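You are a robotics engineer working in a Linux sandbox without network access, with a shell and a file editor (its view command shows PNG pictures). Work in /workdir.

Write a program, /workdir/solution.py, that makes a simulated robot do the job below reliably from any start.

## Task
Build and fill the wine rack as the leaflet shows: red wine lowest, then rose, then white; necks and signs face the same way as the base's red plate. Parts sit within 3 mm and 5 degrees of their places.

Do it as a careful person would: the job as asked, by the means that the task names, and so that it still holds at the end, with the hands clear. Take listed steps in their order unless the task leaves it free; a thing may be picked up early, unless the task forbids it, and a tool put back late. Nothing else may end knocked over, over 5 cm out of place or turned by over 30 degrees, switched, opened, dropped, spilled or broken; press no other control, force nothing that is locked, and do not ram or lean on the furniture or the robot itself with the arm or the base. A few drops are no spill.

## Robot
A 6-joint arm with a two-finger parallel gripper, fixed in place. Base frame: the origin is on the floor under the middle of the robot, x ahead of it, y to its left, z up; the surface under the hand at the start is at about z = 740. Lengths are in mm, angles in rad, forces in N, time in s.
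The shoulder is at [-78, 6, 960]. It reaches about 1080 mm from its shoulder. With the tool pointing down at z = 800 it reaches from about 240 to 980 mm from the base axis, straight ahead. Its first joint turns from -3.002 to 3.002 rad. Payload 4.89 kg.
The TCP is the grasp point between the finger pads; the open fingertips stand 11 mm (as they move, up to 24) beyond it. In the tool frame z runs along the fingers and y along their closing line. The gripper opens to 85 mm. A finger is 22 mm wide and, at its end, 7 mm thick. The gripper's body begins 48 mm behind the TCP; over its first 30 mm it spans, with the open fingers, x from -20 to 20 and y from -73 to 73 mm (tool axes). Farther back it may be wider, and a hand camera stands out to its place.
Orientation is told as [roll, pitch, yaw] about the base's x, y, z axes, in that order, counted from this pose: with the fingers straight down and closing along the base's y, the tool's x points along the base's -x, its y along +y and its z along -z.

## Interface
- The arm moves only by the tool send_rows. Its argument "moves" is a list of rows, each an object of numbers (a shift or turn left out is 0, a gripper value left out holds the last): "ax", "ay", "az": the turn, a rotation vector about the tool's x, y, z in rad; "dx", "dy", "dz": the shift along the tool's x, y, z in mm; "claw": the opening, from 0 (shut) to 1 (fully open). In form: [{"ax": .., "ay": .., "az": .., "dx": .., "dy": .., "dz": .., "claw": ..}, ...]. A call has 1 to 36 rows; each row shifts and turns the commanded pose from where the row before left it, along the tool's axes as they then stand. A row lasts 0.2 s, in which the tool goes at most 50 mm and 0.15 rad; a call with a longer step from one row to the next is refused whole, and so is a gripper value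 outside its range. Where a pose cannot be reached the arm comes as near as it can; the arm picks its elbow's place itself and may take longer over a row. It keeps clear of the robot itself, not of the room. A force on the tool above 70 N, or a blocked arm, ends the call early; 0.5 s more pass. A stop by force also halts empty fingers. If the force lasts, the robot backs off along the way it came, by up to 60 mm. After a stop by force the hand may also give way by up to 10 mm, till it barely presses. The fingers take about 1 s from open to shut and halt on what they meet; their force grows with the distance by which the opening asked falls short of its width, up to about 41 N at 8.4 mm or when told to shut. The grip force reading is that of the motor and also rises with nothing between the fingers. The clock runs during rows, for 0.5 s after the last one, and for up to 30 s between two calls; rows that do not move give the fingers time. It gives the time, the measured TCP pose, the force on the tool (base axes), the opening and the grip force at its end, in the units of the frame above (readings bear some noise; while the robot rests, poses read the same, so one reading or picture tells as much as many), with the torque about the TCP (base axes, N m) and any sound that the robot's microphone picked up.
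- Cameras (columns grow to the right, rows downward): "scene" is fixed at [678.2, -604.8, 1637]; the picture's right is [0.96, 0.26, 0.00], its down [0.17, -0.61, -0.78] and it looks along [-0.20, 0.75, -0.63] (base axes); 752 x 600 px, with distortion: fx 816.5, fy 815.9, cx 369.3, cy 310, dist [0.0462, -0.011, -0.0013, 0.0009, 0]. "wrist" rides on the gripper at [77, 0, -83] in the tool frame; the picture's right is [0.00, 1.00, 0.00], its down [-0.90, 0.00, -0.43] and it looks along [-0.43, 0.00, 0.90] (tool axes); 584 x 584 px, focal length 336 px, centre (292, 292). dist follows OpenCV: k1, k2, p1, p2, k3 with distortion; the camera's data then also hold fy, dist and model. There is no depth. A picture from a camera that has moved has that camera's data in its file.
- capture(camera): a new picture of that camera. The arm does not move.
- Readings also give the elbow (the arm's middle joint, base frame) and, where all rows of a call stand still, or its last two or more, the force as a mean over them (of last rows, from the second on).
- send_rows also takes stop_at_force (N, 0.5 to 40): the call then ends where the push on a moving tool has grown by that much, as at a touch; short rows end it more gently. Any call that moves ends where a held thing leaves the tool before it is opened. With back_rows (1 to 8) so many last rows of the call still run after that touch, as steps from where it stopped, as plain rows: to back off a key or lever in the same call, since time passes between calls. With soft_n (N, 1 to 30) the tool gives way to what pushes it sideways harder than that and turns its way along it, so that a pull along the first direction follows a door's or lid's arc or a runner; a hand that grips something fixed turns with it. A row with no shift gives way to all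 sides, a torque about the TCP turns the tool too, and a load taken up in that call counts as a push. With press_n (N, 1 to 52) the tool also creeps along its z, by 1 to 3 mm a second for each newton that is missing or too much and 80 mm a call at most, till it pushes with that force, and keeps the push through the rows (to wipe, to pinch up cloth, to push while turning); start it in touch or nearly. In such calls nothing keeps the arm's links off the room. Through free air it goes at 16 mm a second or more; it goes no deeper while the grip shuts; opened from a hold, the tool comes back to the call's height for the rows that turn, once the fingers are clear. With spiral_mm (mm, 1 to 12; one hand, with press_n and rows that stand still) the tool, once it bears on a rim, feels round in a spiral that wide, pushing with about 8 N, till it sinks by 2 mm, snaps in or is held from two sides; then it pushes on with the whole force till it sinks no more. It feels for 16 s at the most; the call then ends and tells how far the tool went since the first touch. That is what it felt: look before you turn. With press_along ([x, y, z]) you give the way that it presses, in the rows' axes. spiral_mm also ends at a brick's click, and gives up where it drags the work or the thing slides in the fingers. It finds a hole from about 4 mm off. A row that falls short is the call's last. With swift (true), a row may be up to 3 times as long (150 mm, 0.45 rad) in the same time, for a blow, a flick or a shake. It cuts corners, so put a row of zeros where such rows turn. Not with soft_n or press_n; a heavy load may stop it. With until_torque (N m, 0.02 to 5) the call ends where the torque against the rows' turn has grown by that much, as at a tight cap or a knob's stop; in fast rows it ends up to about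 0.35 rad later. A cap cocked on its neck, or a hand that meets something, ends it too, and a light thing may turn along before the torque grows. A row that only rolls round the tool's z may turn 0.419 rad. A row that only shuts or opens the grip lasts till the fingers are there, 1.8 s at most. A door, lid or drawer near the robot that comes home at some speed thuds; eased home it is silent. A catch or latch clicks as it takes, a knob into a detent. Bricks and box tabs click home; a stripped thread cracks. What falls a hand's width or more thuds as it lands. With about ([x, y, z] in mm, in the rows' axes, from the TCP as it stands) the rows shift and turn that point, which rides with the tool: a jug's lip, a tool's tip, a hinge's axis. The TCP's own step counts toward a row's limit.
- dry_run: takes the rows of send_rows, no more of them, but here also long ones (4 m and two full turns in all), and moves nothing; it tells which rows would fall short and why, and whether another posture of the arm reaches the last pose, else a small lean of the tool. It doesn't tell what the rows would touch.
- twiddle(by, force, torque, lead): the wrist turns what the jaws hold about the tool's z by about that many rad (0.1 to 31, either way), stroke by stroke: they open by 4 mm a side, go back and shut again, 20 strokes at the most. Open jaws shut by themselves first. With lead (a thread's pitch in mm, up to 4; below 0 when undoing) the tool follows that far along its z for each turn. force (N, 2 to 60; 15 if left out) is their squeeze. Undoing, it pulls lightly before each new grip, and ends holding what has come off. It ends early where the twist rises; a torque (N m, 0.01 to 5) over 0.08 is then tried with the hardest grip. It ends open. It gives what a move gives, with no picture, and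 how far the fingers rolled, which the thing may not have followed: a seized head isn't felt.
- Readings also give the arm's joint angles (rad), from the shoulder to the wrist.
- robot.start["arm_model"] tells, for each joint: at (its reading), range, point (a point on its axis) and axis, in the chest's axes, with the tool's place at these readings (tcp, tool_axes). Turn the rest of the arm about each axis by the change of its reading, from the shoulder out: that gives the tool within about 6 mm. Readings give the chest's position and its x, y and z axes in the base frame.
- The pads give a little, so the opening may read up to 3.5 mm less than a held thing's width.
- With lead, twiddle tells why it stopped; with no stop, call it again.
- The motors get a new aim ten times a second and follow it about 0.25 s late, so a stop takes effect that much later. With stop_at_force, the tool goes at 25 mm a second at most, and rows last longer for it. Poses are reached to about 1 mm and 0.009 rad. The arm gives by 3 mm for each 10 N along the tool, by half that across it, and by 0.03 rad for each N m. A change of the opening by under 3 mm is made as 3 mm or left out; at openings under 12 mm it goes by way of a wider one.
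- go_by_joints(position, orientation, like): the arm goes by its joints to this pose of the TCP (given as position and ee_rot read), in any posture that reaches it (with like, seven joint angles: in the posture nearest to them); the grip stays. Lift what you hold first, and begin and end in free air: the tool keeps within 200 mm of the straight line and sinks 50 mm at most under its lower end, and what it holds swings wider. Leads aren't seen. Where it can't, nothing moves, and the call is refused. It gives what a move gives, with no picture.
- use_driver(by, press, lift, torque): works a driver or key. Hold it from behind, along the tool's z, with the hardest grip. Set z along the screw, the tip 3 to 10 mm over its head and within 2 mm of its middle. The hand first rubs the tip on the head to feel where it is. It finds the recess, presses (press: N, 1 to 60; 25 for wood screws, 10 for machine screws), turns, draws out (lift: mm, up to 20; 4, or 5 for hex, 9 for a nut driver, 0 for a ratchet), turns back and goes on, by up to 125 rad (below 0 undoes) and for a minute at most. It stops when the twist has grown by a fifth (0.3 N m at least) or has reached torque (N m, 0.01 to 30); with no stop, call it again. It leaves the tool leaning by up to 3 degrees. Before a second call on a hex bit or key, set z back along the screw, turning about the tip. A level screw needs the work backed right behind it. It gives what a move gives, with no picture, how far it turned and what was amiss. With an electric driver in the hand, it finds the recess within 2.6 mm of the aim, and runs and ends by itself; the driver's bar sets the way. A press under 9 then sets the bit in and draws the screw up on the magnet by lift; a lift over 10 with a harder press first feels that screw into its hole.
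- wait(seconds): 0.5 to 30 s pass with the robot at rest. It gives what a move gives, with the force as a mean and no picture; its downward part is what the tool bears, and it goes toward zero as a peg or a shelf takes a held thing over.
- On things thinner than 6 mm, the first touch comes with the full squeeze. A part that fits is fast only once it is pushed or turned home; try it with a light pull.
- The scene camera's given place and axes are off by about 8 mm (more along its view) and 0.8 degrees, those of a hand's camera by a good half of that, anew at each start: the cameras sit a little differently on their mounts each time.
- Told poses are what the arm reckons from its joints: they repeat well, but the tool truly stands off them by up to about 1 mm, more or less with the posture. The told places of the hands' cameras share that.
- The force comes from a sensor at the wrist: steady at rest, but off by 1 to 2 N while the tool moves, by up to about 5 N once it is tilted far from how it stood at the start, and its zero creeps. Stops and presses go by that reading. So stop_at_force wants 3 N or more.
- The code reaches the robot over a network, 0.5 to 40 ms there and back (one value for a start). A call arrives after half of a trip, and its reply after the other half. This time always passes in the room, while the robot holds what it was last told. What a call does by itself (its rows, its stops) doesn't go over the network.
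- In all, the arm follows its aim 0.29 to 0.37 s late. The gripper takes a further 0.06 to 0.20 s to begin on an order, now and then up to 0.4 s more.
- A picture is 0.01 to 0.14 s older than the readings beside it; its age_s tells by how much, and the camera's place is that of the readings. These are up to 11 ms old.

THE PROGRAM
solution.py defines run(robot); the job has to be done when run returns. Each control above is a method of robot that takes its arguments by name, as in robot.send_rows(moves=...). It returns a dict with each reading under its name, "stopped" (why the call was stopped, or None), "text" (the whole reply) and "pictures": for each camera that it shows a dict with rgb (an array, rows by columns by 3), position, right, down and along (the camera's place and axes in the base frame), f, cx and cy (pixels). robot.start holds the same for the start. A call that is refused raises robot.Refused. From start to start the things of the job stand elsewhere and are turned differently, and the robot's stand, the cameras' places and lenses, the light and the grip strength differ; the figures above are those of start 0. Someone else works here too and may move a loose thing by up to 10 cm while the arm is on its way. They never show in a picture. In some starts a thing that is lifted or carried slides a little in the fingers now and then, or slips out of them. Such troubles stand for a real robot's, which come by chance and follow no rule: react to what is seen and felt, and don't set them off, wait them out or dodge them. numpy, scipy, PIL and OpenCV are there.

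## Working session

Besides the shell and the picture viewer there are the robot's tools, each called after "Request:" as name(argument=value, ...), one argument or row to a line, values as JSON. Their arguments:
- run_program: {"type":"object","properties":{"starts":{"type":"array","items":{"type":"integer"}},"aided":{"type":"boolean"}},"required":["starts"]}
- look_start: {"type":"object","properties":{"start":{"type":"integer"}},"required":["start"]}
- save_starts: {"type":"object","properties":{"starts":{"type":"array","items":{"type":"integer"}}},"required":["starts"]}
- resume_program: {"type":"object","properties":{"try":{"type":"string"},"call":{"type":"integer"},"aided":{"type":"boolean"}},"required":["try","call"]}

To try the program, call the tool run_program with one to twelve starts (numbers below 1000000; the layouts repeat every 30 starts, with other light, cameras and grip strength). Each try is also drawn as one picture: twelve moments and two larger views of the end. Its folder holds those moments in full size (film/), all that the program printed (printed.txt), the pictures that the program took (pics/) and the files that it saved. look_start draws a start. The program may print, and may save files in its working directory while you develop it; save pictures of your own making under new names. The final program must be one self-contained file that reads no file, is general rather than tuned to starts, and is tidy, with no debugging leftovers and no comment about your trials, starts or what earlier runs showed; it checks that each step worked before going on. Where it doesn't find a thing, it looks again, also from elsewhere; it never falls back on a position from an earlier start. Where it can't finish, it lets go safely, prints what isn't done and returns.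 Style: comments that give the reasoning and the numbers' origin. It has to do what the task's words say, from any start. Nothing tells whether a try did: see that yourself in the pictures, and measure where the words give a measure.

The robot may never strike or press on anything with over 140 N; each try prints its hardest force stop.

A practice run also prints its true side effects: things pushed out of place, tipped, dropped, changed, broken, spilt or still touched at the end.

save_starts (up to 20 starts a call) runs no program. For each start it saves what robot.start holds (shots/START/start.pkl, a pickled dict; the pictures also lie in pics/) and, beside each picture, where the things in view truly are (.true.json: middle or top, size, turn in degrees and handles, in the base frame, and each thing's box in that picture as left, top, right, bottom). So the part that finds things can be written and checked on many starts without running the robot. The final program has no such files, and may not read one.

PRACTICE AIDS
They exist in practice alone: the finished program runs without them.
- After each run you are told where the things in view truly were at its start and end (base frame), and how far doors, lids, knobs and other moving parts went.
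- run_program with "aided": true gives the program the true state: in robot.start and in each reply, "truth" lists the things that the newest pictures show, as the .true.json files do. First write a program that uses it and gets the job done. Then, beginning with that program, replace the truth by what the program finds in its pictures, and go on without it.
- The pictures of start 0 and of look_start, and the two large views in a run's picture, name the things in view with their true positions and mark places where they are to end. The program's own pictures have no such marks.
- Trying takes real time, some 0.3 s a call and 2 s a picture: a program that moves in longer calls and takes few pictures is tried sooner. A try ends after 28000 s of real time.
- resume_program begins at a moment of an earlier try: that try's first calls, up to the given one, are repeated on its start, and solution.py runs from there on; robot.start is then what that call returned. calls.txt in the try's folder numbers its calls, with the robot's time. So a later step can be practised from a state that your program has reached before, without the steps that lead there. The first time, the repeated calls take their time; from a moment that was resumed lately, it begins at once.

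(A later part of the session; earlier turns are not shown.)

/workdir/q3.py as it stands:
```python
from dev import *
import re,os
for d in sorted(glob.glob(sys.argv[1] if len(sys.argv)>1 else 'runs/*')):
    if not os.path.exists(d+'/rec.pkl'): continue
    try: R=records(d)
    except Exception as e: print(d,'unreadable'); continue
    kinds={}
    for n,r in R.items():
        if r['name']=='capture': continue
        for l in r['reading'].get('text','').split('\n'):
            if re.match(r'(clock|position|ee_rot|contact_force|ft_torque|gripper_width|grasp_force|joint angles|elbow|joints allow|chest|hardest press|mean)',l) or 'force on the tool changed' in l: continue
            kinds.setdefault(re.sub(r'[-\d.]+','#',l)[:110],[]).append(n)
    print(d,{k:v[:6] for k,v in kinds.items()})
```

Request:
run_program(
  starts=[133,138,160,161,162,164,165,167,169,170,171,172],
)

```text
start 133: the program ran to its end; ended at 1768 s after 841 calls; force stops 0; side effects: none; picture: runs/023_start133/film.png
truly, at the start (base frame, mm): rack base middle [477.0, 514.0, 758.0], turned -44.0 degrees; dark neck rail middle [197.0, 699.0, 762.0], turned -44.0 degrees; oak bottle rail middle [100.0, 629.0, 758.0], turned -55.0 degrees; red wine quarter bottle middle [729.0, -5.0, 834.0], turned 114.0 degrees; red wine quarter bottle middle [722.0, 388.0, 834.0], turned -66.0 degrees; pale side board middle [473.0, 279.0, 773.0], turned 45.0 degrees; pale side board middle [519.0, 234.0, 773.0], turned 52.0 degrees; dark neck rail middle [236.0, 709.0, 762.0], turned -46.0 degrees; oak bottle rail middle [337.0, 407.0, 758.0], turned -24.0 degrees; rose wine quarter bottle middle [770.0, 274.0, 834.0], turned -126.0 degrees; rose wine quarter bottle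 middle [616.0, 369.0, 834.0], turned 125.0 degrees; pale side board middle [553.0, 197.0, 773.0], turned 51.0 degrees; pale side board middle [616.0, 188.0, 773.0], turned 42.0 degrees; dark neck rail middle [281.0, 726.0, 762.0], turned -45.0 degrees; oak bottle rail middle [184.0, 635.0, 758.0], turned -50.0 degrees; white wine quarter bottle middle [829.0, 197.0, 834.0], turned -102.0 degrees
truly, at the end (base frame, mm): rack base middle [477.0, 514.0, 758.0], turned -44.0 degrees; dark neck rail middle [439.0, 475.0, 786.0], turned 137.0 degrees; oak bottle rail middle [513.0, 553.0, 863.0], turned 136.0 degrees; red wine quarter bottle middle [453.0, 547.0, 812.0], turned -43.0 degrees; red wine quarter bottle middle [512.0, 493.0, 812.0], turned -44.0 degrees; pale side board middle [543.0, 451.0, 821.0], turned 47.0 degrees; pale side board middle [410.0, 577.0, 821.0], turned 46.0 degrees; dark neck rail middle [437.0, 473.0, 867.0], turned 136.0 degrees; oak bottle rail middle [344.0, 689.0, 795.0], turned 115.0 degrees; rose wine quarter bottle middle [615.0, 314.0, 766.0], turned -30.0 degrees; rose wine quarter bottle middle [451.0, 547.0, 892.0], turned -43.0 degrees; pale side board middle [409.0, 578.0, 899.0], turned 46.0 degrees; pale side board middle [616.0, 188.0, 773.0], turned 42.0 degrees; dark neck rail middle [135.0, 646.0, 762.0], turned -60.0 degrees; oak bottle rail middle [514.0, 554.0, 782.0], turned 136.0 degrees; white wine quarter bottle middle [263.0, 737.0, 766.0], turned 71.0 degrees
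Setback: the arm was stopped: stopped in row 7: the held thing left the tool; the commanded pose is now the measured one.
The oak rail has slipped out.
The red wine does not sit well.
The rose wine does not sit well.
The rose wine does not sit well.
The white wine does not sit well.
Setback: the white wine is not where it was.
SHORT [0.92 0.36 1.88 2.95 2.05 2.91] [] [7.31 0.02]
SHORT [0.91 0.36 1.89 2.95 2.04 2.9 ] [] [6.33 0.02]
Setback: there is no way to set the white wine down.
Setback: there is no room to set the white wine down.
Setback: the base is not where it was.
Setback: there is no room to set the white wine down.
Setback: the base is not where it was.
The dark rail does not sit well.
The oak rail does not sit well.
The side board does not sit well.
The rose wine does not sit well.
Setback: the arm was stopped: stopped in row 6: the held thing left the tool; the commanded pose is now the measured one.
The oak rail has slipped out.
Setback: the rose wine does not go home.
Setback: the rose wine does not go home.
The rose wine does not sit well.
Stopped, as too many tries have failed. Not done: rose wine, rose wine, side board, oak rail, dark rail, white wine, white wine, side board, side board, black sign, red sign.
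real s 1596 cpu 262

start 138: the program ran to its end; ended at 1176 s after 551 calls; force stops 0; side effects: none; picture: runs/023_start138/film.png
truly, at the start (base frame, mm): rack base middle [529.0, 496.0, 758.0], turned -30.0 degrees; dark neck rail middle [317.0, 718.0, 762.0], turned -46.0 degrees; oak bottle rail middle [229.0, 591.0, 758.0], turned -42.0 degrees; red wine quarter bottle middle [711.0, 395.0, 834.0], turned -42.0 degrees; red wine quarter bottle middle [860.0, 100.0, 834.0], turned 141.0 degrees; pale side board middle [603.0, 316.0, 773.0], turned 39.0 degrees; pale side board middle [623.0, 270.0, 773.0], turned 47.0 degrees; dark neck rail middle [348.0, 749.0, 762.0], turned -45.0 degrees; oak bottle rail middle [232.0, 647.0, 758.0], turned -47.0 degrees; rose wine quarter bottle middle [752.0, 607.0, 834.0], turned -70.0 degrees; rose wine quarter bottle middle [590.0, 686.0, 834.0], turned -164.0 degrees; pale side board middle [670.0, 260.0, 773.0], turned 41.0 degrees; pale side board middle [737.0, 248.0, 773.0], turned 39.0 degrees; dark neck rail middle [373.0, 783.0, 762.0], turned -43.0 degrees; oak bottle rail middle [272.0, 676.0, 758.0], turned -45.0 degrees; white wine quarter bottle middle [984.0, 446.0, 834.0], turned -146.0 degrees
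truly, at the end (base frame, mm): rack base middle [529.0, 496.0, 758.0], turned -30.0 degrees; dark neck rail middle [503.0, 448.0, 786.0], turned -30.0 degrees; oak bottle rail middle [557.0, 543.0, 938.0], turned 150.0 degrees; red wine quarter bottle middle [499.0, 522.0, 812.0], turned 150.0 degrees; red wine quarter bottle middle [568.0, 482.0, 812.0], turned -30.0 degrees; pale side board middle [610.0, 450.0, 899.0], turned -120.0 degrees; pale side board middle [450.0, 541.0, 977.0], turned 60.0 degrees; dark neck rail middle [503.0, 447.0, 864.0], turned 150.0 degrees; oak bottle rail middle [557.0, 543.0, 860.0], turned -29.0 degrees; rose wine quarter bottle middle [569.0, 484.0, 890.0], turned 150.0 degrees; rose wine quarter bottle middle [499.0, 522.0, 890.0], turned 150.0 degrees; pale side board middle [609.0, 450.0, 977.0], turned -120.0 degrees; pale side board middle [610.0, 450.0, 821.0], turned 61.0 degrees; dark neck rail middle [502.0, 447.0, 942.0], turned 150.0 degrees; oak bottle rail middle [557.0, 543.0, 782.0], turned -30.0 degrees; white wine quarter bottle middle [499.0, 522.0, 968.0], turned -29.0 degrees
The rose wine does not sit well.
Setback: the black sign is not where it was.
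Setback: the arm was stopped: stopped in row 9: the held thing left the tool; the commanded pose is now the measured one.
The side board has slipped out.
The white wine does not sit well.
The rack is built and filled.
real s 1085 cpu 122

start 160: the program ran to its end; ended at 236 s after 107 calls; force stops 0; side effects: none; picture: runs/023_start160/film.png
truly, at the start (base frame, mm): rack base middle [527.0, 564.0, 758.0], turned -156.0 degrees; dark neck rail middle [199.0, 752.0, 762.0], turned 134.0 degrees; oak bottle rail middle [283.0, 479.0, 758.0], turned 138.0 degrees; red wine quarter bottle middle [450.0, 333.0, 834.0], turned 116.0 degrees; red wine quarter bottle middle [819.0, 480.0, 834.0], turned -14.0 degrees; pale side board middle [561.0, 324.0, 773.0], turned 40.0 degrees; pale side board middle [565.0, 259.0, 773.0], turned 48.0 degrees; dark neck rail middle [266.0, 772.0, 762.0], turned -47.0 degrees; oak bottle rail middle [195.0, 632.0, 758.0], turned -41.0 degrees; rose wine quarter bottle middle [745.0, 336.0, 834.0], turned -128.0 degrees; rose wine quarter bottle middle [844.0, 206.0, 834.0], turned -68.0 degrees; pale side board middle [622.0, 261.0, 773.0], turned 43.0 degrees; pale side board middle [668.0, 231.0, 773.0], turned 45.0 degrees; dark neck rail middle [303.0, 809.0, 762.0], turned 137.0 degrees; oak bottle rail middle [216.0, 674.0, 758.0], turned -44.0 degrees; white wine quarter bottle middle [907.0, 361.0, 834.0], turned 116.0 degrees
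truly, at the end (base frame, mm): rack base middle [527.0, 564.0, 758.0], turned -156.0 degrees; dark neck rail middle [199.0, 752.0, 762.0], turned 134.0 degrees; oak bottle rail middle [550.0, 514.0, 782.0], turned 25.0 degrees; red wine quarter bottle middle [567.0, 573.0, 812.0], turned -155.0 degrees; red wine quarter bottle middle [494.0, 541.0, 812.0], turned 25.0 degrees; pale side board middle [561.0, 324.0, 773.0], turned 40.0 degrees; pale side board middle [565.0, 259.0, 773.0], turned 48.0 degrees; dark neck rail middle [504.0, 614.0, 786.0], turned 24.0 degrees; oak bottle rail middle [195.0, 632.0, 758.0], turned -41.0 degrees; rose wine quarter bottle middle [745.0, 336.0, 834.0], turned -128.0 degrees; rose wine quarter bottle middle [844.0, 206.0, 834.0], turned -68.0 degrees; pale side board middle [622.0, 261.0, 773.0], turned 43.0 degrees; pale side board middle [668.0, 231.0, 773.0], turned 45.0 degrees; dark neck rail middle [303.0, 809.0, 762.0], turned 137.0 degrees; oak bottle rail middle [216.0, 674.0, 758.0], turned -44.0 degrees; white wine quarter bottle middle [907.0, 361.0, 834.0], turned 116.0 degrees
Stopped, as no side board can be brought to its place. Not done: side board, side board, oak rail, dark rail, rose wine, rose wine, side board, side board, oak rail, dark rail, white wine, white wine, side board, side board, black sign, red sign.
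real s 313 cpu 53

start 161: the program ran to its end; ended at 1049 s after 491 calls; force stops 0; side effects: none; picture: runs/023_start161/film.png
truly, at the start (base frame, mm): rack base middle [426.0, 478.0, 758.0], turned -39.0 degrees; dark neck rail middle [158.0, 662.0, 762.0], turned -44.0 degrees; oak bottle rail middle [78.0, 524.0, 758.0], turned -46.0 degrees; red wine quarter bottle middle [753.0, 352.0, 834.0], turned -127.0 degrees; red wine quarter bottle middle [730.0, 207.0, 834.0], turned -95.0 degrees; pale side board middle [500.0, 293.0, 773.0], turned 38.0 degrees; pale side board middle [505.0, 216.0, 773.0], turned 49.0 degrees; dark neck rail middle [213.0, 658.0, 762.0], turned -45.0 degrees; oak bottle rail middle [69.0, 588.0, 758.0], turned 137.0 degrees; rose wine quarter bottle middle [651.0, 305.0, 834.0], turned -51.0 degrees; rose wine quarter bottle middle [619.0, 404.0, 834.0], turned -179.0 degrees; pale side board middle [516.0, 166.0, 773.0], turned 45.0 degrees; pale side board middle [566.0, 151.0, 773.0], turned 49.0 degrees; dark neck rail middle [205.0, 722.0, 762.0], turned -44.0 degrees; oak bottle rail middle [134.0, 585.0, 758.0], turned -45.0 degrees; white wine quarter bottle middle [692.0, 481.0, 834.0], turned -39.0 degrees
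truly, at the end (base frame, mm): rack base middle [426.0, 478.0, 758.0], turned -39.0 degrees; dark neck rail middle [391.0, 436.0, 864.0], turned 141.0 degrees; oak bottle rail middle [461.0, 521.0, 860.0], turned -39.0 degrees; red wine quarter bottle middle [462.0, 459.0, 812.0], turned -39.0 degrees; red wine quarter bottle middle [401.0, 510.0, 812.0], turned 141.0 degrees; pale side board middle [498.0, 420.0, 821.0], turned 51.0 degrees; pale side board middle [354.0, 536.0, 977.0], turned 51.0 degrees; dark neck rail middle [391.0, 435.0, 942.0], turned 141.0 degrees; oak bottle rail middle [460.0, 521.0, 938.0], turned 141.0 degrees; rose wine quarter bottle middle [400.0, 510.0, 890.0], turned 140.0 degrees; rose wine quarter bottle middle [463.0, 460.0, 890.0], turned -39.0 degrees; pale side board middle [497.0, 420.0, 977.0], turned 51.0 degrees; pale side board middle [497.0, 420.0, 899.0], turned 51.0 degrees; dark neck rail middle [392.0, 435.0, 786.0], turned 141.0 degrees; oak bottle rail middle [461.0, 521.0, 782.0], turned 141.0 degrees; white wine quarter bottle middle [400.0, 510.0, 968.0], turned 141.0 degrees
The red wine does not sit well.
The rose wine does not sit well.
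The white wine does not sit well.
Setback: the arm was stopped: stopped in row 7: the held thing left the tool; the commanded pose is now the measured one.
The side board has slipped out.
The rack is built and filled.
real s 954 cpu 84

start 162: the program ran to its end; ended at 1103 s after 517 calls; force stops 0; side effects: none; picture: runs/023_start162/film.png
truly, at the start (base frame, mm): rack base middle [538.0, 545.0, 758.0], turned -51.0 degrees; dark neck rail middle [304.0, 730.0, 762.0], turned -47.0 degrees; oak bottle rail middle [193.0, 647.0, 758.0], turned -45.0 degrees; red wine quarter bottle middle [889.0, 351.0, 834.0], turned 177.0 degrees; red wine quarter bottle middle [790.0, 336.0, 834.0], turned 134.0 degrees; pale side board middle [579.0, 342.0, 773.0], turned 50.0 degrees; pale side board middle [605.0, 307.0, 773.0], turned 46.0 degrees; dark neck rail middle [231.0, 541.0, 762.0], turned -46.0 degrees; oak bottle rail middle [221.0, 667.0, 758.0], turned -45.0 degrees; rose wine quarter bottle middle [754.0, 428.0, 834.0], turned -78.0 degrees; rose wine quarter bottle middle [689.0, 677.0, 834.0], turned -17.0 degrees; pale side board middle [639.0, 287.0, 773.0], turned 40.0 degrees; pale side board middle [673.0, 266.0, 773.0], turned 45.0 degrees; dark neck rail middle [379.0, 827.0, 762.0], turned -28.0 degrees; oak bottle rail middle [269.0, 686.0, 758.0], turned 127.0 degrees; white wine quarter bottle middle [862.0, 111.0, 834.0], turned -31.0 degrees
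truly, at the end (base frame, mm): rack base middle [538.0, 545.0, 758.0], turned -51.0 degrees; dark neck rail middle [495.0, 510.0, 786.0], turned 129.0 degrees; oak bottle rail middle [580.0, 579.0, 938.0], turned 129.0 degrees; red wine quarter bottle middle [569.0, 519.0, 812.0], turned -51.0 degrees; red wine quarter bottle middle [518.0, 580.0, 812.0], turned -51.0 degrees; pale side board middle [479.0, 616.0, 899.0], turned 40.0 degrees; pale side board middle [596.0, 473.0, 977.0], turned 39.0 degrees; dark neck rail middle [495.0, 509.0, 942.0], turned 129.0 degrees; oak bottle rail middle [581.0, 580.0, 860.0], turned 129.0 degrees; rose wine quarter bottle middle [520.0, 582.0, 890.0], turned -50.0 degrees; rose wine quarter bottle middle [570.0, 519.0, 890.0], turned 129.0 degrees; pale side board middle [596.0, 473.0, 899.0], turned 39.0 degrees; pale side board middle [479.0, 616.0, 977.0], turned 39.0 degrees; dark neck rail middle [495.0, 510.0, 864.0], turned 129.0 degrees; oak bottle rail middle [581.0, 579.0, 782.0], turned -51.0 degrees; white wine quarter bottle middle [569.0, 518.0, 968.0], turned 129.0 degrees
Setback: the arm was stopped: stopped in row 6: the held thing left the tool; the commanded pose is now the measured one.
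The oak rail has slipped out.
The white wine does not sit well.
The rack is built and filled.
real s 1002 cpu 89

start 164: the program did not end by itself; ended at 48 s after 36 calls; force stops 0; side effects: none; picture: runs/023_start164/film.png
truly, at the start (base frame, mm): rack base middle [364.0, 500.0, 758.0], turned -38.0 degrees; dark neck rail middle [179.0, 697.0, 762.0], turned -49.0 degrees; oak bottle rail middle [96.0, 564.0, 758.0], turned -48.0 degrees; red wine quarter bottle middle [674.0, 648.0, 834.0], turned -85.0 degrees; red wine quarter bottle middle [726.0, 265.0, 834.0], turned -15.0 degrees; pale side board middle [491.0, 352.0, 773.0], turned 59.0 degrees; pale side board middle [491.0, 273.0, 773.0], turned 48.0 degrees; dark neck rail middle [185.0, 752.0, 762.0], turned 136.0 degrees; oak bottle rail middle [94.0, 648.0, 758.0], turned -49.0 degrees; rose wine quarter bottle middle [641.0, 401.0, 834.0], turned -176.0 degrees; rose wine quarter bottle middle [420.0, 689.0, 834.0], turned -22.0 degrees; pale side board middle [546.0, 256.0, 773.0], turned 53.0 degrees; pale side board middle [598.0, 238.0, 773.0], turned 43.0 degrees; dark neck rail middle [245.0, 762.0, 762.0], turned -45.0 degrees; oak bottle rail middle [139.0, 675.0, 758.0], turned -43.0 degrees; white wine quarter bottle middle [817.0, 422.0, 834.0], turned -169.0 degrees
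truly, at the end (base frame, mm): rack base middle [364.0, 500.0, 758.0], turned -38.0 degrees; dark neck rail middle [179.0, 697.0, 762.0], turned -49.0 degrees; oak bottle rail middle [96.0, 564.0, 758.0], turned -48.0 degrees; red wine quarter bottle middle [674.0, 648.0, 834.0], turned -85.0 degrees; red wine quarter bottle middle [726.0, 265.0, 834.0], turned -15.0 degrees; pale side board middle [491.0, 352.0, 773.0], turned 59.0 degrees; pale side board middle [491.0, 273.0, 773.0], turned 48.0 degrees; dark neck rail middle [185.0, 752.0, 762.0], turned 136.0 degrees; oak bottle rail middle [94.0, 648.0, 758.0], turned -49.0 degrees; rose wine quarter bottle middle [641.0, 401.0, 834.0], turned -176.0 degrees; rose wine quarter bottle middle [420.0, 689.0, 834.0], turned -22.0 degrees; pale side board middle [546.0, 256.0, 773.0], turned 53.0 degrees; pale side board middle [598.0, 238.0, 773.0], turned 43.0 degrees; dark neck rail middle [245.0, 762.0, 762.0], turned -45.0 degrees; oak bottle rail middle [139.0, 675.0, 758.0], turned -43.0 degrees; white wine quarter bottle middle [817.0, 422.0, 834.0], turned -169.0 degrees

start 165: the program ran to its end; ended at 1092 s after 519 calls; force stops 0; side effects: none; picture: runs/023_start165/film.png
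truly, at the start (base frame, mm): rack base middle [417.0, 458.0, 758.0], turned 51.0 degrees; dark neck rail middle [230.0, 642.0, 762.0], turned -40.0 degrees; oak bottle rail middle [151.0, 538.0, 758.0], turned -35.0 degrees; red wine quarter bottle middle [713.0, 59.0, 834.0], turned -171.0 degrees; red wine quarter bottle middle [582.0, 593.0, 834.0], turned -131.0 degrees; pale side board middle [477.0, 289.0, 773.0], turned 54.0 degrees; pale side board middle [575.0, 291.0, 773.0], turned 53.0 degrees; dark neck rail middle [253.0, 682.0, 762.0], turned -46.0 degrees; oak bottle rail middle [110.0, 655.0, 758.0], turned -45.0 degrees; rose wine quarter bottle middle [910.0, 283.0, 834.0], turned 163.0 degrees; rose wine quarter bottle middle [745.0, 438.0, 834.0], turned -147.0 degrees; pale side board middle [570.0, 207.0, 773.0], turned 48.0 degrees; pale side board middle [627.0, 200.0, 773.0], turned 38.0 degrees; dark neck rail middle [280.0, 714.0, 762.0], turned -46.0 degrees; oak bottle rail middle [183.0, 629.0, 758.0], turned -45.0 degrees; white wine quarter bottle middle [713.0, 315.0, 834.0], turned -120.0 degrees
truly, at the end (base frame, mm): rack base middle [417.0, 458.0, 758.0], turned 51.0 degrees; dark neck rail middle [460.0, 424.0, 786.0], turned -129.0 degrees; oak bottle rail middle [374.0, 493.0, 782.0], turned -129.0 degrees; red wine quarter bottle middle [436.0, 495.0, 812.0], turned 51.0 degrees; red wine quarter bottle middle [386.0, 433.0, 812.0], turned 51.0 degrees; pale side board middle [360.0, 387.0, 899.0], turned -39.0 degrees; pale side board middle [360.0, 387.0, 821.0], turned -39.0 degrees; dark neck rail middle [461.0, 424.0, 942.0], turned -129.0 degrees; oak bottle rail middle [375.0, 493.0, 860.0], turned -129.0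 degrees; rose wine quarter bottle middle [386.0, 433.0, 890.0], turned 51.0 degrees; rose wine quarter bottle middle [436.0, 495.0, 890.0], turned -130.0 degrees; pale side board middle [475.0, 530.0, 899.0], turned 141.0 degrees; pale side board middle [476.0, 530.0, 821.0], turned 141.0 degrees; dark neck rail middle [461.0, 424.0, 864.0], turned -129.0 degrees; oak bottle rail middle [375.0, 493.0, 938.0], turned -129.0 degrees; white wine quarter bottle middle [436.0, 496.0, 968.0], turned -129.0 degrees
The red wine does not sit well.
The red wine does not sit well.
The rose wine does not sit well.
Setback: the white wine does not go home.
The white wine does not sit well.
The rack is built and filled.
real s 1022 cpu 85

start 167: the program ran to its end; ended at 930 s after 444 calls; force stops 0; side effects: none; picture: runs/023_start167/film.png
truly, at the start (base frame, mm): rack base middle [369.0, 478.0, 758.0], turned 40.0 degrees; dark neck rail middle [150.0, 666.0, 762.0], turned -42.0 degrees; oak bottle rail middle [49.0, 538.0, 758.0], turned -40.0 degrees; red wine quarter bottle middle [760.0, 207.0, 834.0], turned 29.0 degrees; red wine quarter bottle middle [819.0, 459.0, 834.0], turned -130.0 degrees; pale side board middle [442.0, 243.0, 773.0], turned 30.0 degrees; pale side board middle [508.0, 215.0, 773.0], turned 54.0 degrees; dark neck rail middle [215.0, 659.0, 762.0], turned -46.0 degrees; oak bottle rail middle [114.0, 577.0, 758.0], turned -44.0 degrees; rose wine quarter bottle middle [524.0, 589.0, 834.0], turned -84.0 degrees; rose wine quarter bottle middle [563.0, 361.0, 834.0], turned 166.0 degrees; pale side board middle [564.0, 197.0, 773.0], turned 40.0 degrees; pale side board middle [572.0, 144.0, 773.0],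 turned 45.0 degrees; dark neck rail middle [229.0, 718.0, 762.0], turned -44.0 degrees; oak bottle rail middle [127.0, 625.0, 758.0], turned -47.0 degrees; white wine quarter bottle middle [841.0, 105.0, 834.0], turned -97.0 degrees
truly, at the end (base frame, mm): rack base middle [369.0, 477.0, 758.0], turned 40.0 degrees; dark neck rail middle [404.0, 436.0, 864.0], turned -140.0 degrees; oak bottle rail middle [334.0, 520.0, 782.0], turned -140.0 degrees; red wine quarter bottle middle [394.0, 510.0, 812.0], turned -140.0 degrees; red wine quarter bottle middle [332.0, 459.0, 812.0], turned 40.0 degrees; pale side board middle [298.0, 419.0, 821.0], turned -50.0 degrees; pale side board middle [440.0, 536.0, 821.0], turned -51.0 degrees; dark neck rail middle [404.0, 436.0, 942.0], turned -140.0 degrees; oak bottle rail middle [333.0, 520.0, 938.0], turned -140.0 degrees; rose wine quarter bottle middle [333.0, 459.0, 890.0], turned 40.0 degrees; rose wine quarter bottle middle [395.0, 509.0, 890.0], turned 40.0 degrees; pale side board middle [298.0, 419.0, 899.0], turned -50.0 degrees; pale side board middle [298.0, 418.0, 977.0], turned -50.0 degrees; dark neck rail middle [404.0, 435.0, 786.0], turned -140.0 degrees; oak bottle rail middle [334.0, 520.0, 860.0], turned -140.0 degrees; white wine quarter bottle middle [394.0, 510.0, 968.0], turned -140.0 degrees
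The red wine does not sit well.
The rose wine does not sit well.
The rack is built and filled.
real s 868 cpu 76

start 169: the program ran to its end; ended at 1035 s after 507 calls; force stops 0; side effects: none; picture: runs/023_start169/film.png
truly, at the start (base frame, mm): rack base middle [417.0, 445.0, 758.0], turned -45.0 degrees; dark neck rail middle [171.0, 625.0, 762.0], turned -45.0 degrees; oak bottle rail middle [250.0, 373.0, 758.0], turned 150.0 degrees; red wine quarter bottle middle [789.0, 505.0, 834.0], turned 174.0 degrees; red wine quarter bottle middle [913.0, 316.0, 834.0], turned -160.0 degrees; pale side board middle [467.0, 256.0, 773.0], turned 40.0 degrees; pale side board middle [498.0, 223.0, 773.0], turned 41.0 degrees; dark neck rail middle [206.0, 664.0, 762.0], turned -54.0 degrees; oak bottle rail middle [82.0, 597.0, 758.0], turned 140.0 degrees; rose wine quarter bottle middle [668.0, -7.0, 834.0], turned 74.0 degrees; rose wine quarter bottle middle [609.0, 355.0, 834.0], turned -38.0 degrees; pale side board middle [568.0, 217.0, 773.0], turned 47.0 degrees; pale side board middle [560.0, 127.0, 773.0], turned 47.0 degrees; dark neck rail middle [551.0, 598.0, 762.0], turned 131.0 degrees; oak bottle rail middle [148.0, 593.0, 758.0], turned -45.0 degrees; white wine quarter bottle middle [698.0, 205.0, 834.0], turned 77.0 degrees
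truly, at the end (base frame, mm): rack base middle [417.0, 445.0, 758.0], turned -45.0 degrees; dark neck rail middle [171.0, 625.0, 762.0], turned -45.0 degrees; oak bottle rail middle [456.0, 484.0, 782.0], turned -45.0 degrees; red wine quarter bottle middle [396.0, 480.0, 812.0], turned 135.0 degrees; red wine quarter bottle middle [451.0, 422.0, 812.0], turned 135.0 degrees; pale side board middle [467.0, 256.0, 773.0], turned 40.0 degrees; pale side board middle [498.0, 223.0, 773.0], turned 41.0 degrees; dark neck rail middle [379.0, 406.0, 864.0], turned 135.0 degrees; oak bottle rail middle [457.0, 484.0, 860.0], turned -45.0 degrees; rose wine quarter bottle middle [701.0, 9.0, 834.0], turned -178.0 degrees; rose wine quarter bottle middle [821.0, 106.0, 834.0], turned 132.0 degrees; pale side board middle [353.0, 510.0, 821.0], turned 45.0 degrees; pale side board middle [560.0, 127.0, 773.0], turned 47.0 degrees; dark neck rail middle [379.0, 406.0, 786.0], turned -45.0 degrees; oak bottle rail middle [148.0, 593.0, 758.0], turned -45.0 degrees; white wine quarter bottle middle [698.0, 205.0, 834.0], turned 77.0 degrees
Setback: the rose wine does not go home.
Setback: there is no room to set the rose wine down.
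Setback: the rose wine does not go home.
Setback: there is no room to set the rose wine down.
Setback: the rose wine does not go home.
Setback: the rose wine does not go home.
Setback: the rose wine does not go home.
Setback: the rose wine does not go home.
Setback: the rose wine does not go home.
Setback: there is no room to set the rose wine down.
Stopped, as too many tries have failed. Not done: rose wine, rose wine, side board, side board, oak rail, dark rail, white wine, white wine, side board, side board, black sign, red sign.
real s 1010 cpu 75

start 170: the program ran to its end; ended at 1008 s after 499 calls; force stops 0; side effects: none; picture: runs/023_start170/film.png
truly, at the start (base frame, mm): rack base middle [445.0, 403.0, 758.0], turned -178.0 degrees; dark neck rail middle [249.0, 631.0, 762.0], turned -49.0 degrees; oak bottle rail middle [141.0, 530.0, 758.0], turned -52.0 degrees; red wine quarter bottle middle [760.0, 400.0, 834.0], turned 158.0 degrees; red wine quarter bottle middle [895.0, 399.0, 834.0], turned 85.0 degrees; pale side board middle [553.0, 238.0, 773.0], turned 45.0 degrees; pale side board middle [592.0, 223.0, 773.0], turned 48.0 degrees; dark neck rail middle [278.0, 665.0, 762.0], turned -43.0 degrees; oak bottle rail middle [177.0, 578.0, 758.0], turned -42.0 degrees; rose wine quarter bottle middle [737.0, 248.0, 834.0], turned -111.0 degrees; rose wine quarter bottle middle [845.0, 71.0, 834.0], turned -177.0 degrees; pale side board middle [606.0, 179.0, 773.0], turned 45.0 degrees; pale side board middle [633.0, 142.0, 773.0], turned 40.0 degrees; dark neck rail middle [324.0, 694.0, 762.0], turned -41.0 degrees; oak bottle rail middle [224.0, 588.0, 758.0], turned -46.0 degrees; white wine quarter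 bottle middle [899.0, 173.0, 834.0], turned -154.0 degrees
truly, at the end (base frame, mm): rack base middle [446.0, 403.0, 758.0], turned -178.0 degrees; dark neck rail middle [444.0, 458.0, 786.0], turned 2.0 degrees; oak bottle rail middle [447.0, 348.0, 782.0], turned 2.0 degrees; red wine quarter bottle middle [486.0, 396.0, 812.0], turned -178.0 degrees; red wine quarter bottle middle [406.0, 395.0, 812.0], turned -178.0 degrees; pale side board middle [538.0, 406.0, 977.0], turned -89.0 degrees; pale side board middle [354.0, 401.0, 977.0], turned -89.0 degrees; dark neck rail middle [445.0, 459.0, 864.0], turned 1.0 degrees; oak bottle rail middle [448.0, 348.0, 860.0], turned 2.0 degrees; rose wine quarter bottle middle [406.0, 393.0, 890.0], turned -178.0 degrees; rose wine quarter bottle middle [486.0, 397.0, 890.0], turned -178.0 degrees; pale side board middle [354.0, 401.0, 899.0], turned -88.0 degrees; pale side board middle [538.0, 406.0, 899.0], turned 92.0 degrees; dark neck rail middle [445.0, 459.0, 942.0], turned 2.0 degrees; oak bottle rail middle [448.0, 348.0, 938.0], turned 2.0 degrees; white wine quarter bottle middle [486.0, 395.0, 968.0], turned -178.0 degrees
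The rose wine does not sit well.
Setback: the rose wine does not go home.
Setback: the rose wine does not go home.
The rack is built and filled.
real s 943 cpu 76

start 171: the program ran to its end; ended at 1041 s after 475 calls; force stops 0; side effects: none; picture: runs/023_start171/film.png
truly, at the start (base frame, mm): rack base middle [506.0, 343.0, 758.0], turned -121.0 degrees; dark neck rail middle [280.0, 610.0, 762.0], turned -43.0 degrees; oak bottle rail middle [180.0, 493.0, 758.0], turned -52.0 degrees; red wine quarter bottle middle [810.0, -18.0, 834.0], turned -46.0 degrees; red wine quarter bottle middle [834.0, 238.0, 834.0], turned 57.0 degrees; pale side board middle [601.0, 220.0, 773.0], turned 45.0 degrees; pale side board middle [600.0, 154.0, 773.0], turned 43.0 degrees; dark neck rail middle [319.0, 623.0, 762.0], turned -45.0 degrees; oak bottle rail middle [244.0, 512.0, 758.0], turned -43.0 degrees; rose wine quarter bottle middle [982.0, 298.0, 834.0], turned 157.0 degrees; rose wine quarter bottle middle [871.0, 469.0, 834.0], turned 25.0 degrees; pale side board middle [666.0, 161.0, 773.0], turned 44.0 degrees; pale side board middle [680.0, 121.0, 773.0], turned 45.0 degrees; dark neck rail middle [357.0, 683.0, 762.0], turned -45.0 degrees; oak bottle rail middle [256.0, 571.0, 758.0], turned -40.0 degrees; white wine quarter bottle middle [869.0, 138.0, 834.0], turned 61.0 degrees
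truly, at the end (base frame, mm): rack base middle [506.0, 343.0, 758.0], turned -121.0 degrees; dark neck rail middle [460.0, 372.0, 864.0], turned 59.0 degrees; oak bottle rail middle [554.0, 315.0, 860.0], turned 59.0 degrees; red wine quarter bottle middle [535.0, 372.0, 812.0], turned 59.0 degrees; red wine quarter bottle middle [492.0, 305.0, 812.0], turned -121.0 degrees; pale side board middle [460.0, 265.0, 977.0], turned -31.0 degrees; pale side board middle [555.0, 422.0, 899.0], turned 149.0 degrees; dark neck rail middle [461.0, 372.0, 942.0], turned 59.0 degrees; oak bottle rail middle [554.0, 315.0, 782.0], turned 59.0 degrees; rose wine quarter bottle middle [536.0, 373.0, 890.0], turned -121.0 degrees; rose wine quarter bottle middle [493.0, 306.0, 890.0], turned 59.0 degrees; pale side board middle [555.0, 422.0, 977.0], turned 149.0 degrees; pale side board middle [460.0, 265.0, 899.0], turned -31.0 degrees; dark neck rail middle [459.0, 371.0, 786.0], turned 59.0 degrees; oak bottle rail middle [555.0, 315.0, 938.0], turned 59.0 degrees; white wine quarter bottle middle [535.0, 374.0, 968.0], turned -122.0 degrees
The rose wine does not sit well.
The rose wine does not sit well.
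The white wine does not sit well.
The rack is built and filled.
real s 957 cpu 81

start 172: the program ran to its end; ended at 1094 s after 536 calls; force stops 0; side effects: none; picture: runs/023_start172/film.png
truly, at the start (base frame, mm): rack base middle [431.0, 425.0, 758.0], turned -39.0 degrees; dark neck rail middle [186.0, 608.0, 762.0], turned -42.0 degrees; oak bottle rail middle [103.0, 526.0, 758.0], turned -45.0 degrees; red wine quarter bottle middle [360.0, 279.0, 834.0], turned 64.0 degrees; red wine quarter bottle middle [819.0, 453.0, 834.0], turned 87.0 degrees; pale side board middle [551.0, 308.0, 773.0], turned 42.0 degrees; pale side board middle [585.0, 235.0, 773.0], turned 51.0 degrees; dark neck rail middle [228.0, 626.0, 762.0], turned -47.0 degrees; oak bottle rail middle [195.0, 482.0, 758.0], turned -45.0 degrees; rose wine quarter bottle middle [692.0, -53.0, 834.0], turned -100.0 degrees; rose wine quarter bottle middle [570.0, 555.0, 834.0], turned -46.0 degrees; pale side board middle [553.0, 129.0, 773.0], turned 52.0 degrees; pale side board middle [635.0, 135.0, 773.0], turned 44.0 degrees; dark neck rail middle [268.0, 653.0, 762.0], turned -43.0 degrees; oak bottle rail middle [183.0, 558.0, 758.0], turned -45.0 degrees; white wine quarter bottle middle [678.0, 486.0, 834.0], turned -85.0 degrees
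truly, at the end (base frame, mm): rack base middle [431.0, 425.0, 758.0], turned -39.0 degrees; dark neck rail middle [397.0, 383.0, 864.0], turned 141.0 degrees; oak bottle rail middle [466.0, 468.0, 860.0], turned 141.0 degrees; red wine quarter bottle middle [406.0, 457.0, 812.0], turned 141.0 degrees; red wine quarter bottle middle [468.0, 406.0, 812.0], turned -39.0 degrees; pale side board middle [360.0, 484.0, 899.0], turned -130.0 degrees; pale side board middle [360.0, 483.0, 821.0], turned 51.0 degrees; dark neck rail middle [397.0, 383.0, 942.0], turned 141.0 degrees; oak bottle rail middle [467.0, 468.0, 938.0], turned -40.0 degrees; rose wine quarter bottle middle [468.0, 407.0, 890.0], turned 141.0 degrees; rose wine quarter bottle middle [406.0, 458.0, 890.0], turned -39.0 degrees; pale side board middle [502.0, 367.0, 899.0], turned -130.0 degrees; pale side board middle [360.0, 484.0, 977.0], turned 50.0 degrees; dark neck rail middle [397.0, 382.0, 786.0], turned 141.0 degrees; oak bottle rail middle [466.0, 468.0, 782.0], turned -39.0 degrees; white wine quarter bottle middle [467.0, 406.0, 968.0], turned -39.0 degrees
Setback: the arm was stopped: stopped in row 6: the held thing left the tool; the commanded pose is now the measured one.
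The red wine has slipped out.
The red wine does not sit well.
The rose wine does not sit well.
The rose wine does not sit well.
The white wine does not sit well.
The white wine does not sit well.
The rack is built and filled.
real s 1005 cpu 97
```

```bash
cd /workdir; cat runs/023_start164/printed.txt | tail -5; tail -4 runs/023_start164/calls.txt; tail -8 runs/023_start164/log.txt; ls -la runs/023_start164; python q3.py 'runs/023*' | cut -c1-400
```

```text
33 45.3 s send_rows
34 45.3 s capture
35 47.6 s send_rows
36 47.6 s capture
total 8432
drwxr-xr-x  4 agent agent    4096 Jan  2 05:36 .
drwxr-xr-x 72 agent agent    4096 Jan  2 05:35 ..
-rw-r--r--  1 agent agent     667 Jan  1  1970 calls.txt
drwxr-xr-x  2 agent agent    4096 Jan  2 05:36 film
-rw-r--r--  1 agent agent 1100777 Jan  1  1970 film.png
-rw-r--r--  1 agent agent       0 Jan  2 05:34 log.txt
drwxr-xr-x  2 agent agent    4096 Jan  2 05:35 pics
-rw-r--r--  1 agent agent       0 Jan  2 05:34 printed.txt
-rw-r--r--  1 agent agent 7383011 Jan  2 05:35 rec.pkl
-rw-r--r--  1 agent agent  124073 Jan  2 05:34 solution.py
runs/023_start133 {'stopped in row #: the held thing left the tool; the commanded pose is now the measured one': [44, 609], 'heard: thud': [502]}
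runs/023_start138 {'heard: thud': [347], 'stopped in row #: the held thing left the tool; the commanded pose is now the measured one': [347]}
runs/023_start160 {}
runs/023_start161 {'stopped in row #: the held thing left the tool; the commanded pose is now the measured one': [422]}
runs/023_start162 {'heard: thud': [174], 'stopped in row #: the held thing left the tool; the commanded pose is now the measured one': [174]}
runs/023_start164 {}
runs/023_start165 {}
runs/023_start167 {}
runs/023_start169 {}
runs/023_start170 {}
runs/023_start171 {}
runs/023_start172 {'stopped in row #: the held thing left the tool; the commanded pose is now the measured one': [96]}
```

```bash
cd /workdir && cat src/50_find.py
```

```text
# ---------------------------------------------------------------- finding the parts

# A tone is (log G/R, log G/B, log G) less the table's, which cancels the camera's
# cast and the light's strength. Each top face's tone, and its spread, as pictured:
TONES = {
    "base": ((-0.37, 0.29, 0.25), (0.08, 0.14, 0.35)),
    "oak rail": ((-0.38, 0.30, 0.15), (0.08, 0.14, 0.35)),
    "dark rail": ((-0.41, 0.12, -0.53), (0.11, 0.16, 0.42)),
    "side board": ((-0.22, 0.12, 0.68), (0.08, 0.10, 0.28)),
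    "red sign": ((-0.82, -0.20, -0.62), (0.25, 0.10, 0.45)),
    "black sign": ((-0.13, -0.11, -0.62), (0.06, 0.08, 0.45)),
    "red wine": ((-1.25, -0.19, -0.70), (0.30, 0.10, 0.45)),
    "rose wine": ((-0.64, -0.27, 0.30), (0.14, 0.08, 0.30)),
    "white wine": ((-0.23, 0.80, 0.70), (0.08, 0.28, 0.30)),
    "leaflet": ((-0.16, -0.07, 0.50), (0.06, 0.07, 0.35)),
}
# A cap's glossy top can look paler than it is, so the wine is told by the bottle's shoulder.
SHOULDERS = {"red wine": (-0.02, 0.16, -0.73), "rose wine": (-0.39, 0.02, 0.13), "white wine": (-0.16, 0.17, 0.33)}
STOCK = {"base": 1, "oak rail": 3, "dark rail": 3, "side board": 6, "red sign": 1, "black sign": 1,
         "red wine": 2, "rose wine": 2, "white wine": 2, "leaflet": 1}


def raw_tones(view):
    log = np.log(view.smooth + 3)  # the 3 keeps the grain of black pixels in bounds
    return np.dstack([log[..., 1] - log[..., 0], log[..., 1] - log[..., 2], log[..., 1]])


def wide_patches(view, mask):
    return cv2.morphologyEx(mask * view.free, cv2.MORPH_OPEN, np.ones((13, 13))) > 0


class Table:
    """The table top, as far as it has been seen: height, tone and outline."""

    def __init__(self, z, point):
        self.z, self.tone, self.samples = z, None, []
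        self.leeway = 0.0  # how far the hand may go beyond the fence
        self.outline(point[:2] + np.eye(3, 2))

    def learn(self, view):
        """A warm or cool cast leaves the sum of the two colour ratios alone, about 0.3 for the green top.

        Wood and walls have a like sum, but are redder by 0.2 or more.
        """
        tones = cv2.blur(raw_tones(view), (5, 5))
        green = wide_patches(view, (tones[..., :2].sum(2) > 0.18) & (tones[..., 0] > -0.15) & (tones[..., 2] > 3.7))
        if green.any():
            usual = np.percentile(tones[green, 0], 80) if self.tone is None else self.tone[0]
            green = wide_patches(view, green & (tones[..., 0] > usual - 0.1))
        green = green[::6, ::6]
        if not green.any():
            return
        self.samples.append(tones[::6, ::6][green])
        self.tone = np.median(np.vstack(self.samples), 0)
        points = view.on_plane(np.argwhere(green)[:, ::-1] * 6, self.z)[:, :2]
        points = points[norm(points - view.eye[:2]) < 900]  # farther rays graze too flatly
        self.outline(np.vstack([points, self.hull]))

    def outline(self, points):
        """Sets the outline, and a fence of half-planes round it and the robot's place: walls may stand beyond."""
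        self.hull = cv2.convexHull(points.astype(np.float32))[:, 0]
        angles = np.linspace(0, 2 * np.pi, 12, endpoint=False)
        ring = HUB[:2] + 480 * np.c_[np.cos(angles), np.sin(angles)]
        corners = cv2.approxPolyDP(cv2.convexHull(np.vstack([ring, self.hull]).astype(np.float32)), 8, True)[:, 0]
        inward = unit(np.roll(corners, -1, 0) - corners)[:, ::-1] * [-1, 1]
        inward *= np.sign(np.sum(inward * (HUB[:2] - corners), 1))[:, None]
        self.fence = inward, np.sum(inward * corners, 1)

    def inside(self, point):
        """How far a point lies within the outline."""
        return cv2.pointPolygonTest(self.hull, (float(point[0]), float(point[1])), True)

    def likeness(self, view, kind):
        """For each pixel, from 0 to 1, how well it matches a kind's tone (or the table's)."""
        raw = raw_tones(view)
        tones = raw - self.tone.astype(np.float32)
        grain = 1.2 * np.exp(-raw[..., 2])
        if kind == "table":  # shadows and the glow of wood nearby change its tone a little
            off = np.minimum(tones[..., 0], 0) ** 2 + 0.3 * (np.maximum(tones[..., 0], 0) ** 2 + tones[..., 1] ** 2)
            return np.exp(-0.5 * off / (0.035 + grain) ** 2) * (tones[..., 2] > -1.3) * (tones[..., 2] < 0.6)
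        wanted = np.array([TONES[k] for k in (WINES if kind == "cap" else [kind])], np.float32)
        match = np.max([np.exp(-0.5 * np.sum(((tones - tone) / spread) ** 2, -1)) for tone, spread in wanted], 0)
        match = np.minimum(1.6 * match, 1)
        if kind == "leaflet":  # its drawings count as paper
            match = cv2.morphologyEx(match, cv2.MORPH_CLOSE, np.ones((21, 21)))
        return match


class Plan:
    """A grid over a part of the table, on which the views are laid over each other."""

    def __init__(self, table, views, low, high, cell=2.0):
        self.table, self.views, self.low, self.cell = table, views, np.asarray(low), cell
        self.places = np.dstack(np.meshgrid(np.arange(low[0], high[0], cell), np.arange(low[1], high[1], cell)))
        self.bare = [table.likeness(v, "table") * v.free for v in views]

    def layer(self, kind, height):
        """Where a level face of this kind's tone may lie at this height, from 0 to 1.

        Only a face at that very height shows in the same cell from every side;
        and nothing is in a cell through which some view sees the table.
        """
        total, count, bare = np.zeros((3,) + self.places.shape[:2], np.float32)
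        points = np.dstack([self.places, np.full(self.places.shape[:2], self.table.z + height)])
        for view, table in zip(self.views, self.bare):
            pixels = view.pixels(points)
            steep = ((view.eye[2] - points[..., 2]) / norm(view.eye - points)) ** 6  # least is hidden from above
            weight = view.sample(view.free, pixels) * steep
            total += weight * view.sample(self.table.likeness(view, kind), pixels)
            count += weight
            bare = np.maximum(bare, view.sample(table, pixels))
        return total / (count + 1e-3) * (1 - 0.7 * bare)

    def spots(self, layer, inner, outer, yaws, apart):
        """Places (score, x, y, yaw) where the layer is high at `inner` and low at `outer`.

        The probes come in groups, one for each side of the shape; each side must show.
        """
        pad = int(np.abs(outer).max() * 1.5 / self.cell) + 2
        padded = np.pad(layer, pad)
        centres = np.argwhere(cv2.blur(layer, (3, 3)) > 0.2)
        index = (centres + pad) @ [padded.shape[1], 1]
        best, best_yaw = np.zeros((2, len(centres)))
        for yaw in yaws:
            cells = np.round(np.array([inner, outer]) @ turn(EZ * yaw)[:2, :2].T / self.cell).astype(int)
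            values = padded.ravel()[index[:, None, None, None] + cells @ [1, padded.shape[1]]].mean(-1)
            sides = values[:, 0] - values[:, 1]
            score = (sides.mean(1) + sides.min(1)) / 2
            best_yaw[score > best] = yaw
            best = np.maximum(best, score)
        places, found = self.places[tuple(centres.T)], []
        while len(best) and best.max() > 0.08 and len(found) < 12:
            k = best.argmax()
            found.append((best[k], *places[k], best_yaw[k]))
            off = (places - places[k]) @ turn(EZ * best_yaw[k])[:2, :2]
            best[(np.abs(off) < apart).all(1)] = 0
        return found


def box_probes(a, b, inset=4.0, count=9):
    """Probes just inside and just outside the four sides of a rectangle of half sizes a and b."""
    share = np.linspace(-1, 1, count)
    rings = []
    for step in (-inset, inset + 1):
        long = np.c_[share * (a - inset), np.full(count, b + step)]
        short = np.c_[np.full(count, a + step), share * (b - inset)]
        rings.append([long, -long, short, -short])
    return np.array(rings)


def ring_probes(inner, outer):
    angles = np.linspace(0, 2 * np.pi, 16, endpoint=False).reshape(4, 4)
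    return np.multiply.outer([inner, outer], np.dstack([np.cos(angles), np.sin(angles)]))


def bar_guesses(plan, kind):
    """Scored guesses at bars that stand upright, or at the base."""
    length, thick, tall = Thing(kind, np.eye(4)).high
    height = {"base": PLATE, "oak rail": 31.0, "dark rail": 40.0}.get(kind, tall)  # the tops' mean heights
    size = np.array([length, thick])
    spots = plan.spots(plan.layer(kind, height), *box_probes(*size), np.radians(np.arange(0, 180, 2)), size * 0.8 + 6)
    return [(score, Thing(kind, level_frame(x, y, plan.table.z, yaw))) for score, x, y, yaw in spots]


def leaflet_guesses(plan):
    """Only its lower edge lies on the table, and the rest hides what is behind: so that edge is sought."""
    edge = np.c_[np.linspace(-200, 200, 15), np.zeros(15)].reshape(3, 5, 2)
    ends = np.c_[np.full(5, 212), np.linspace(-15, 5, 5)]
    inner = [*edge + [0, -14], ends - [12, 0], (ends - [12, 0]) * [-1, 1]]
    outer = [*edge + [0, -36], ends + [22, 0], (ends + [22, 0]) * [-1, 1]]
    spots = plan.spots(plan.layer("leaflet", 6.0), inner, outer, np.radians(np.arange(0, 360, 3)), 100)
    found = [(score, Thing("leaflet", level_frame(x, y, plan.table.z, yaw) @ frame((0, -25, 0))))
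             for score, x, y, yaw in spots[:5]]
    refine([[thing] for _, thing in found], plan.views, [], ON_TABLE, widths=(9, 6, 4))  # the probes leave 15 mm open
    return found


def wine_in(pose, table, views, others, kinds=WINES):
    """Which of the kinds of wine a bottle at this pose holds."""
    z, angle = np.meshgrid(np.arange(104.0, 129, 6), np.linspace(0, 2 * np.pi, 12, endpoint=False))
    radius = np.interp(z, *BOTTLE_SIDE.T) - 3
    points = apply(pose, np.dstack([radius * np.cos(angle), radius * np.sin(angle), z]).reshape(-1, 3))
    tones = np.vstack([v.sample(raw_tones(v), v.pixels(points[v.sees(points, others)])) for v in views])
    tone = np.median(tones, 0) - table.tone if len(tones) else 0
    return min(kinds, key=lambda kind: norm((tone - np.array(SHOULDERS[kind])) * [1, 1, 0.4]))


def bottle_guesses(plan, others):
    """Scored guesses at standing bottles, found by their caps."""
    spots = plan.spots(plan.layer("cap", BOTTLE_LENGTH - 6), *ring_probes(CAP_R - 5, CAP_R + 8), [0.0], 40)
    poses = [(score, level_frame(x, y, plan.table.z, 0)) for score, x, y, _ in spots]
    return [(score, Thing(wine_in(pose, plan.table, plan.views, others), pose)) for score, pose in poses]


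def overlap(a, b):
    core = apply(a.pose, a.low + (a.high - a.low) * np.array(
        list(itertools.product(np.linspace(0.05, 0.95, 19), (0.2, 0.5, 0.8), (0.1, 0.4)))))
    return (b.distance(core) < -1).mean() > 0.08


def needed_support(thing):
    """Midway between the shares of edges that show at a right and at a wrong pose; glass and the base show fewer."""
    return 0.46 if thing.is_bottle or thing.kind == "base" else 0.57


def find(table, views, wanted, known, low, high, lens=None):
    """Finds upright things of the wanted kinds (a count for each) between two corners of the table."""
    fine, coarse = Plan(table, views, low, high), Plan(table, views, low, high, 4.0)
    tries = bottle_guesses(fine, known) if set(wanted) & set(WINES) else []
    for kind in [kind for kind in wanted if kind not in WINES]:
        if kind == "leaflet":
            tries += leaflet_guesses(coarse)
        else:
            tries += bar_guesses(coarse if kind == "base" else fine, kind)
    tries = [thing for score, thing in sorted(tries, key=lambda guess: -guess[0])
             if score > 0.2 and thing.kind in wanted and table.inside(thing.middle) > 0]
    found = []
    for _ in range(5):  # where the best guess fails the check, the next best gets its turn
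        new = []
        for thing in tries:
            if (sum(t.kind == thing.kind for t in found + new) < wanted[thing.kind]
                    and not any(overlap(thing, t) or overlap(t, thing) for t in known + found + new)):
                new.append(thing)
        if not new:
            break
        tries = [t for t in tries if t not in new]
        refine([[t] for t in found + new], views, known + found + new, ON_TABLE, lens=lens, widths=(3, 2, 1.2, 1))
        found += [t for t in new if support(t, views, known + found + new)[0] > needed_support(t)]
    return found


def face_marks(table, thing, views, others):
    """How strongly the -y and the +y face show the red plate or the lettering (1 is the threshold).

    None stands for a face that no view shows well enough.
    """
    is_base = thing.kind == "base"
    x, z = np.meshgrid(np.arange(-54.0, 55, 1.5), (6.0, 9.0, 12.0) if is_base else np.arange(9, thing.high[2] - 4, 2))
    marks = []
    for side in (-1, 1):
        points = apply(thing.pose, np.dstack([x, np.full(x.shape, side * thing.high[1]), z]))
        normal, values = side * thing.pose[:3, 1], []
        for view in views:
            toward = view.eye - points.mean((0, 1))
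            if normal @ unit(toward) * view.f / norm(toward) < 0.25:  # pixels for each mm up the face
                continue
            rows = view.sees(points.reshape(-1, 3), [t for t in others if t is not thing], 2).reshape(x.shape).all(1)
            if rows.mean() < 0.65:
                continue
            tones = view.sample(raw_tones(view), view.pixels(points[rows])) - table.tone
            if is_base:  # wood and table have about 0 in this measure, the plate about 0.9
                values.append(-np.median(tones[..., :2].sum(-1)) / 0.4)
            else:  # letters ripple the brightness along their line
                values.append((tones[..., 2] - cv2.blur(tones[..., 2], (9, 1))).std(1).max() / 0.075)
        marks.append(float(np.median(values)) if values else None)
    return marks
```

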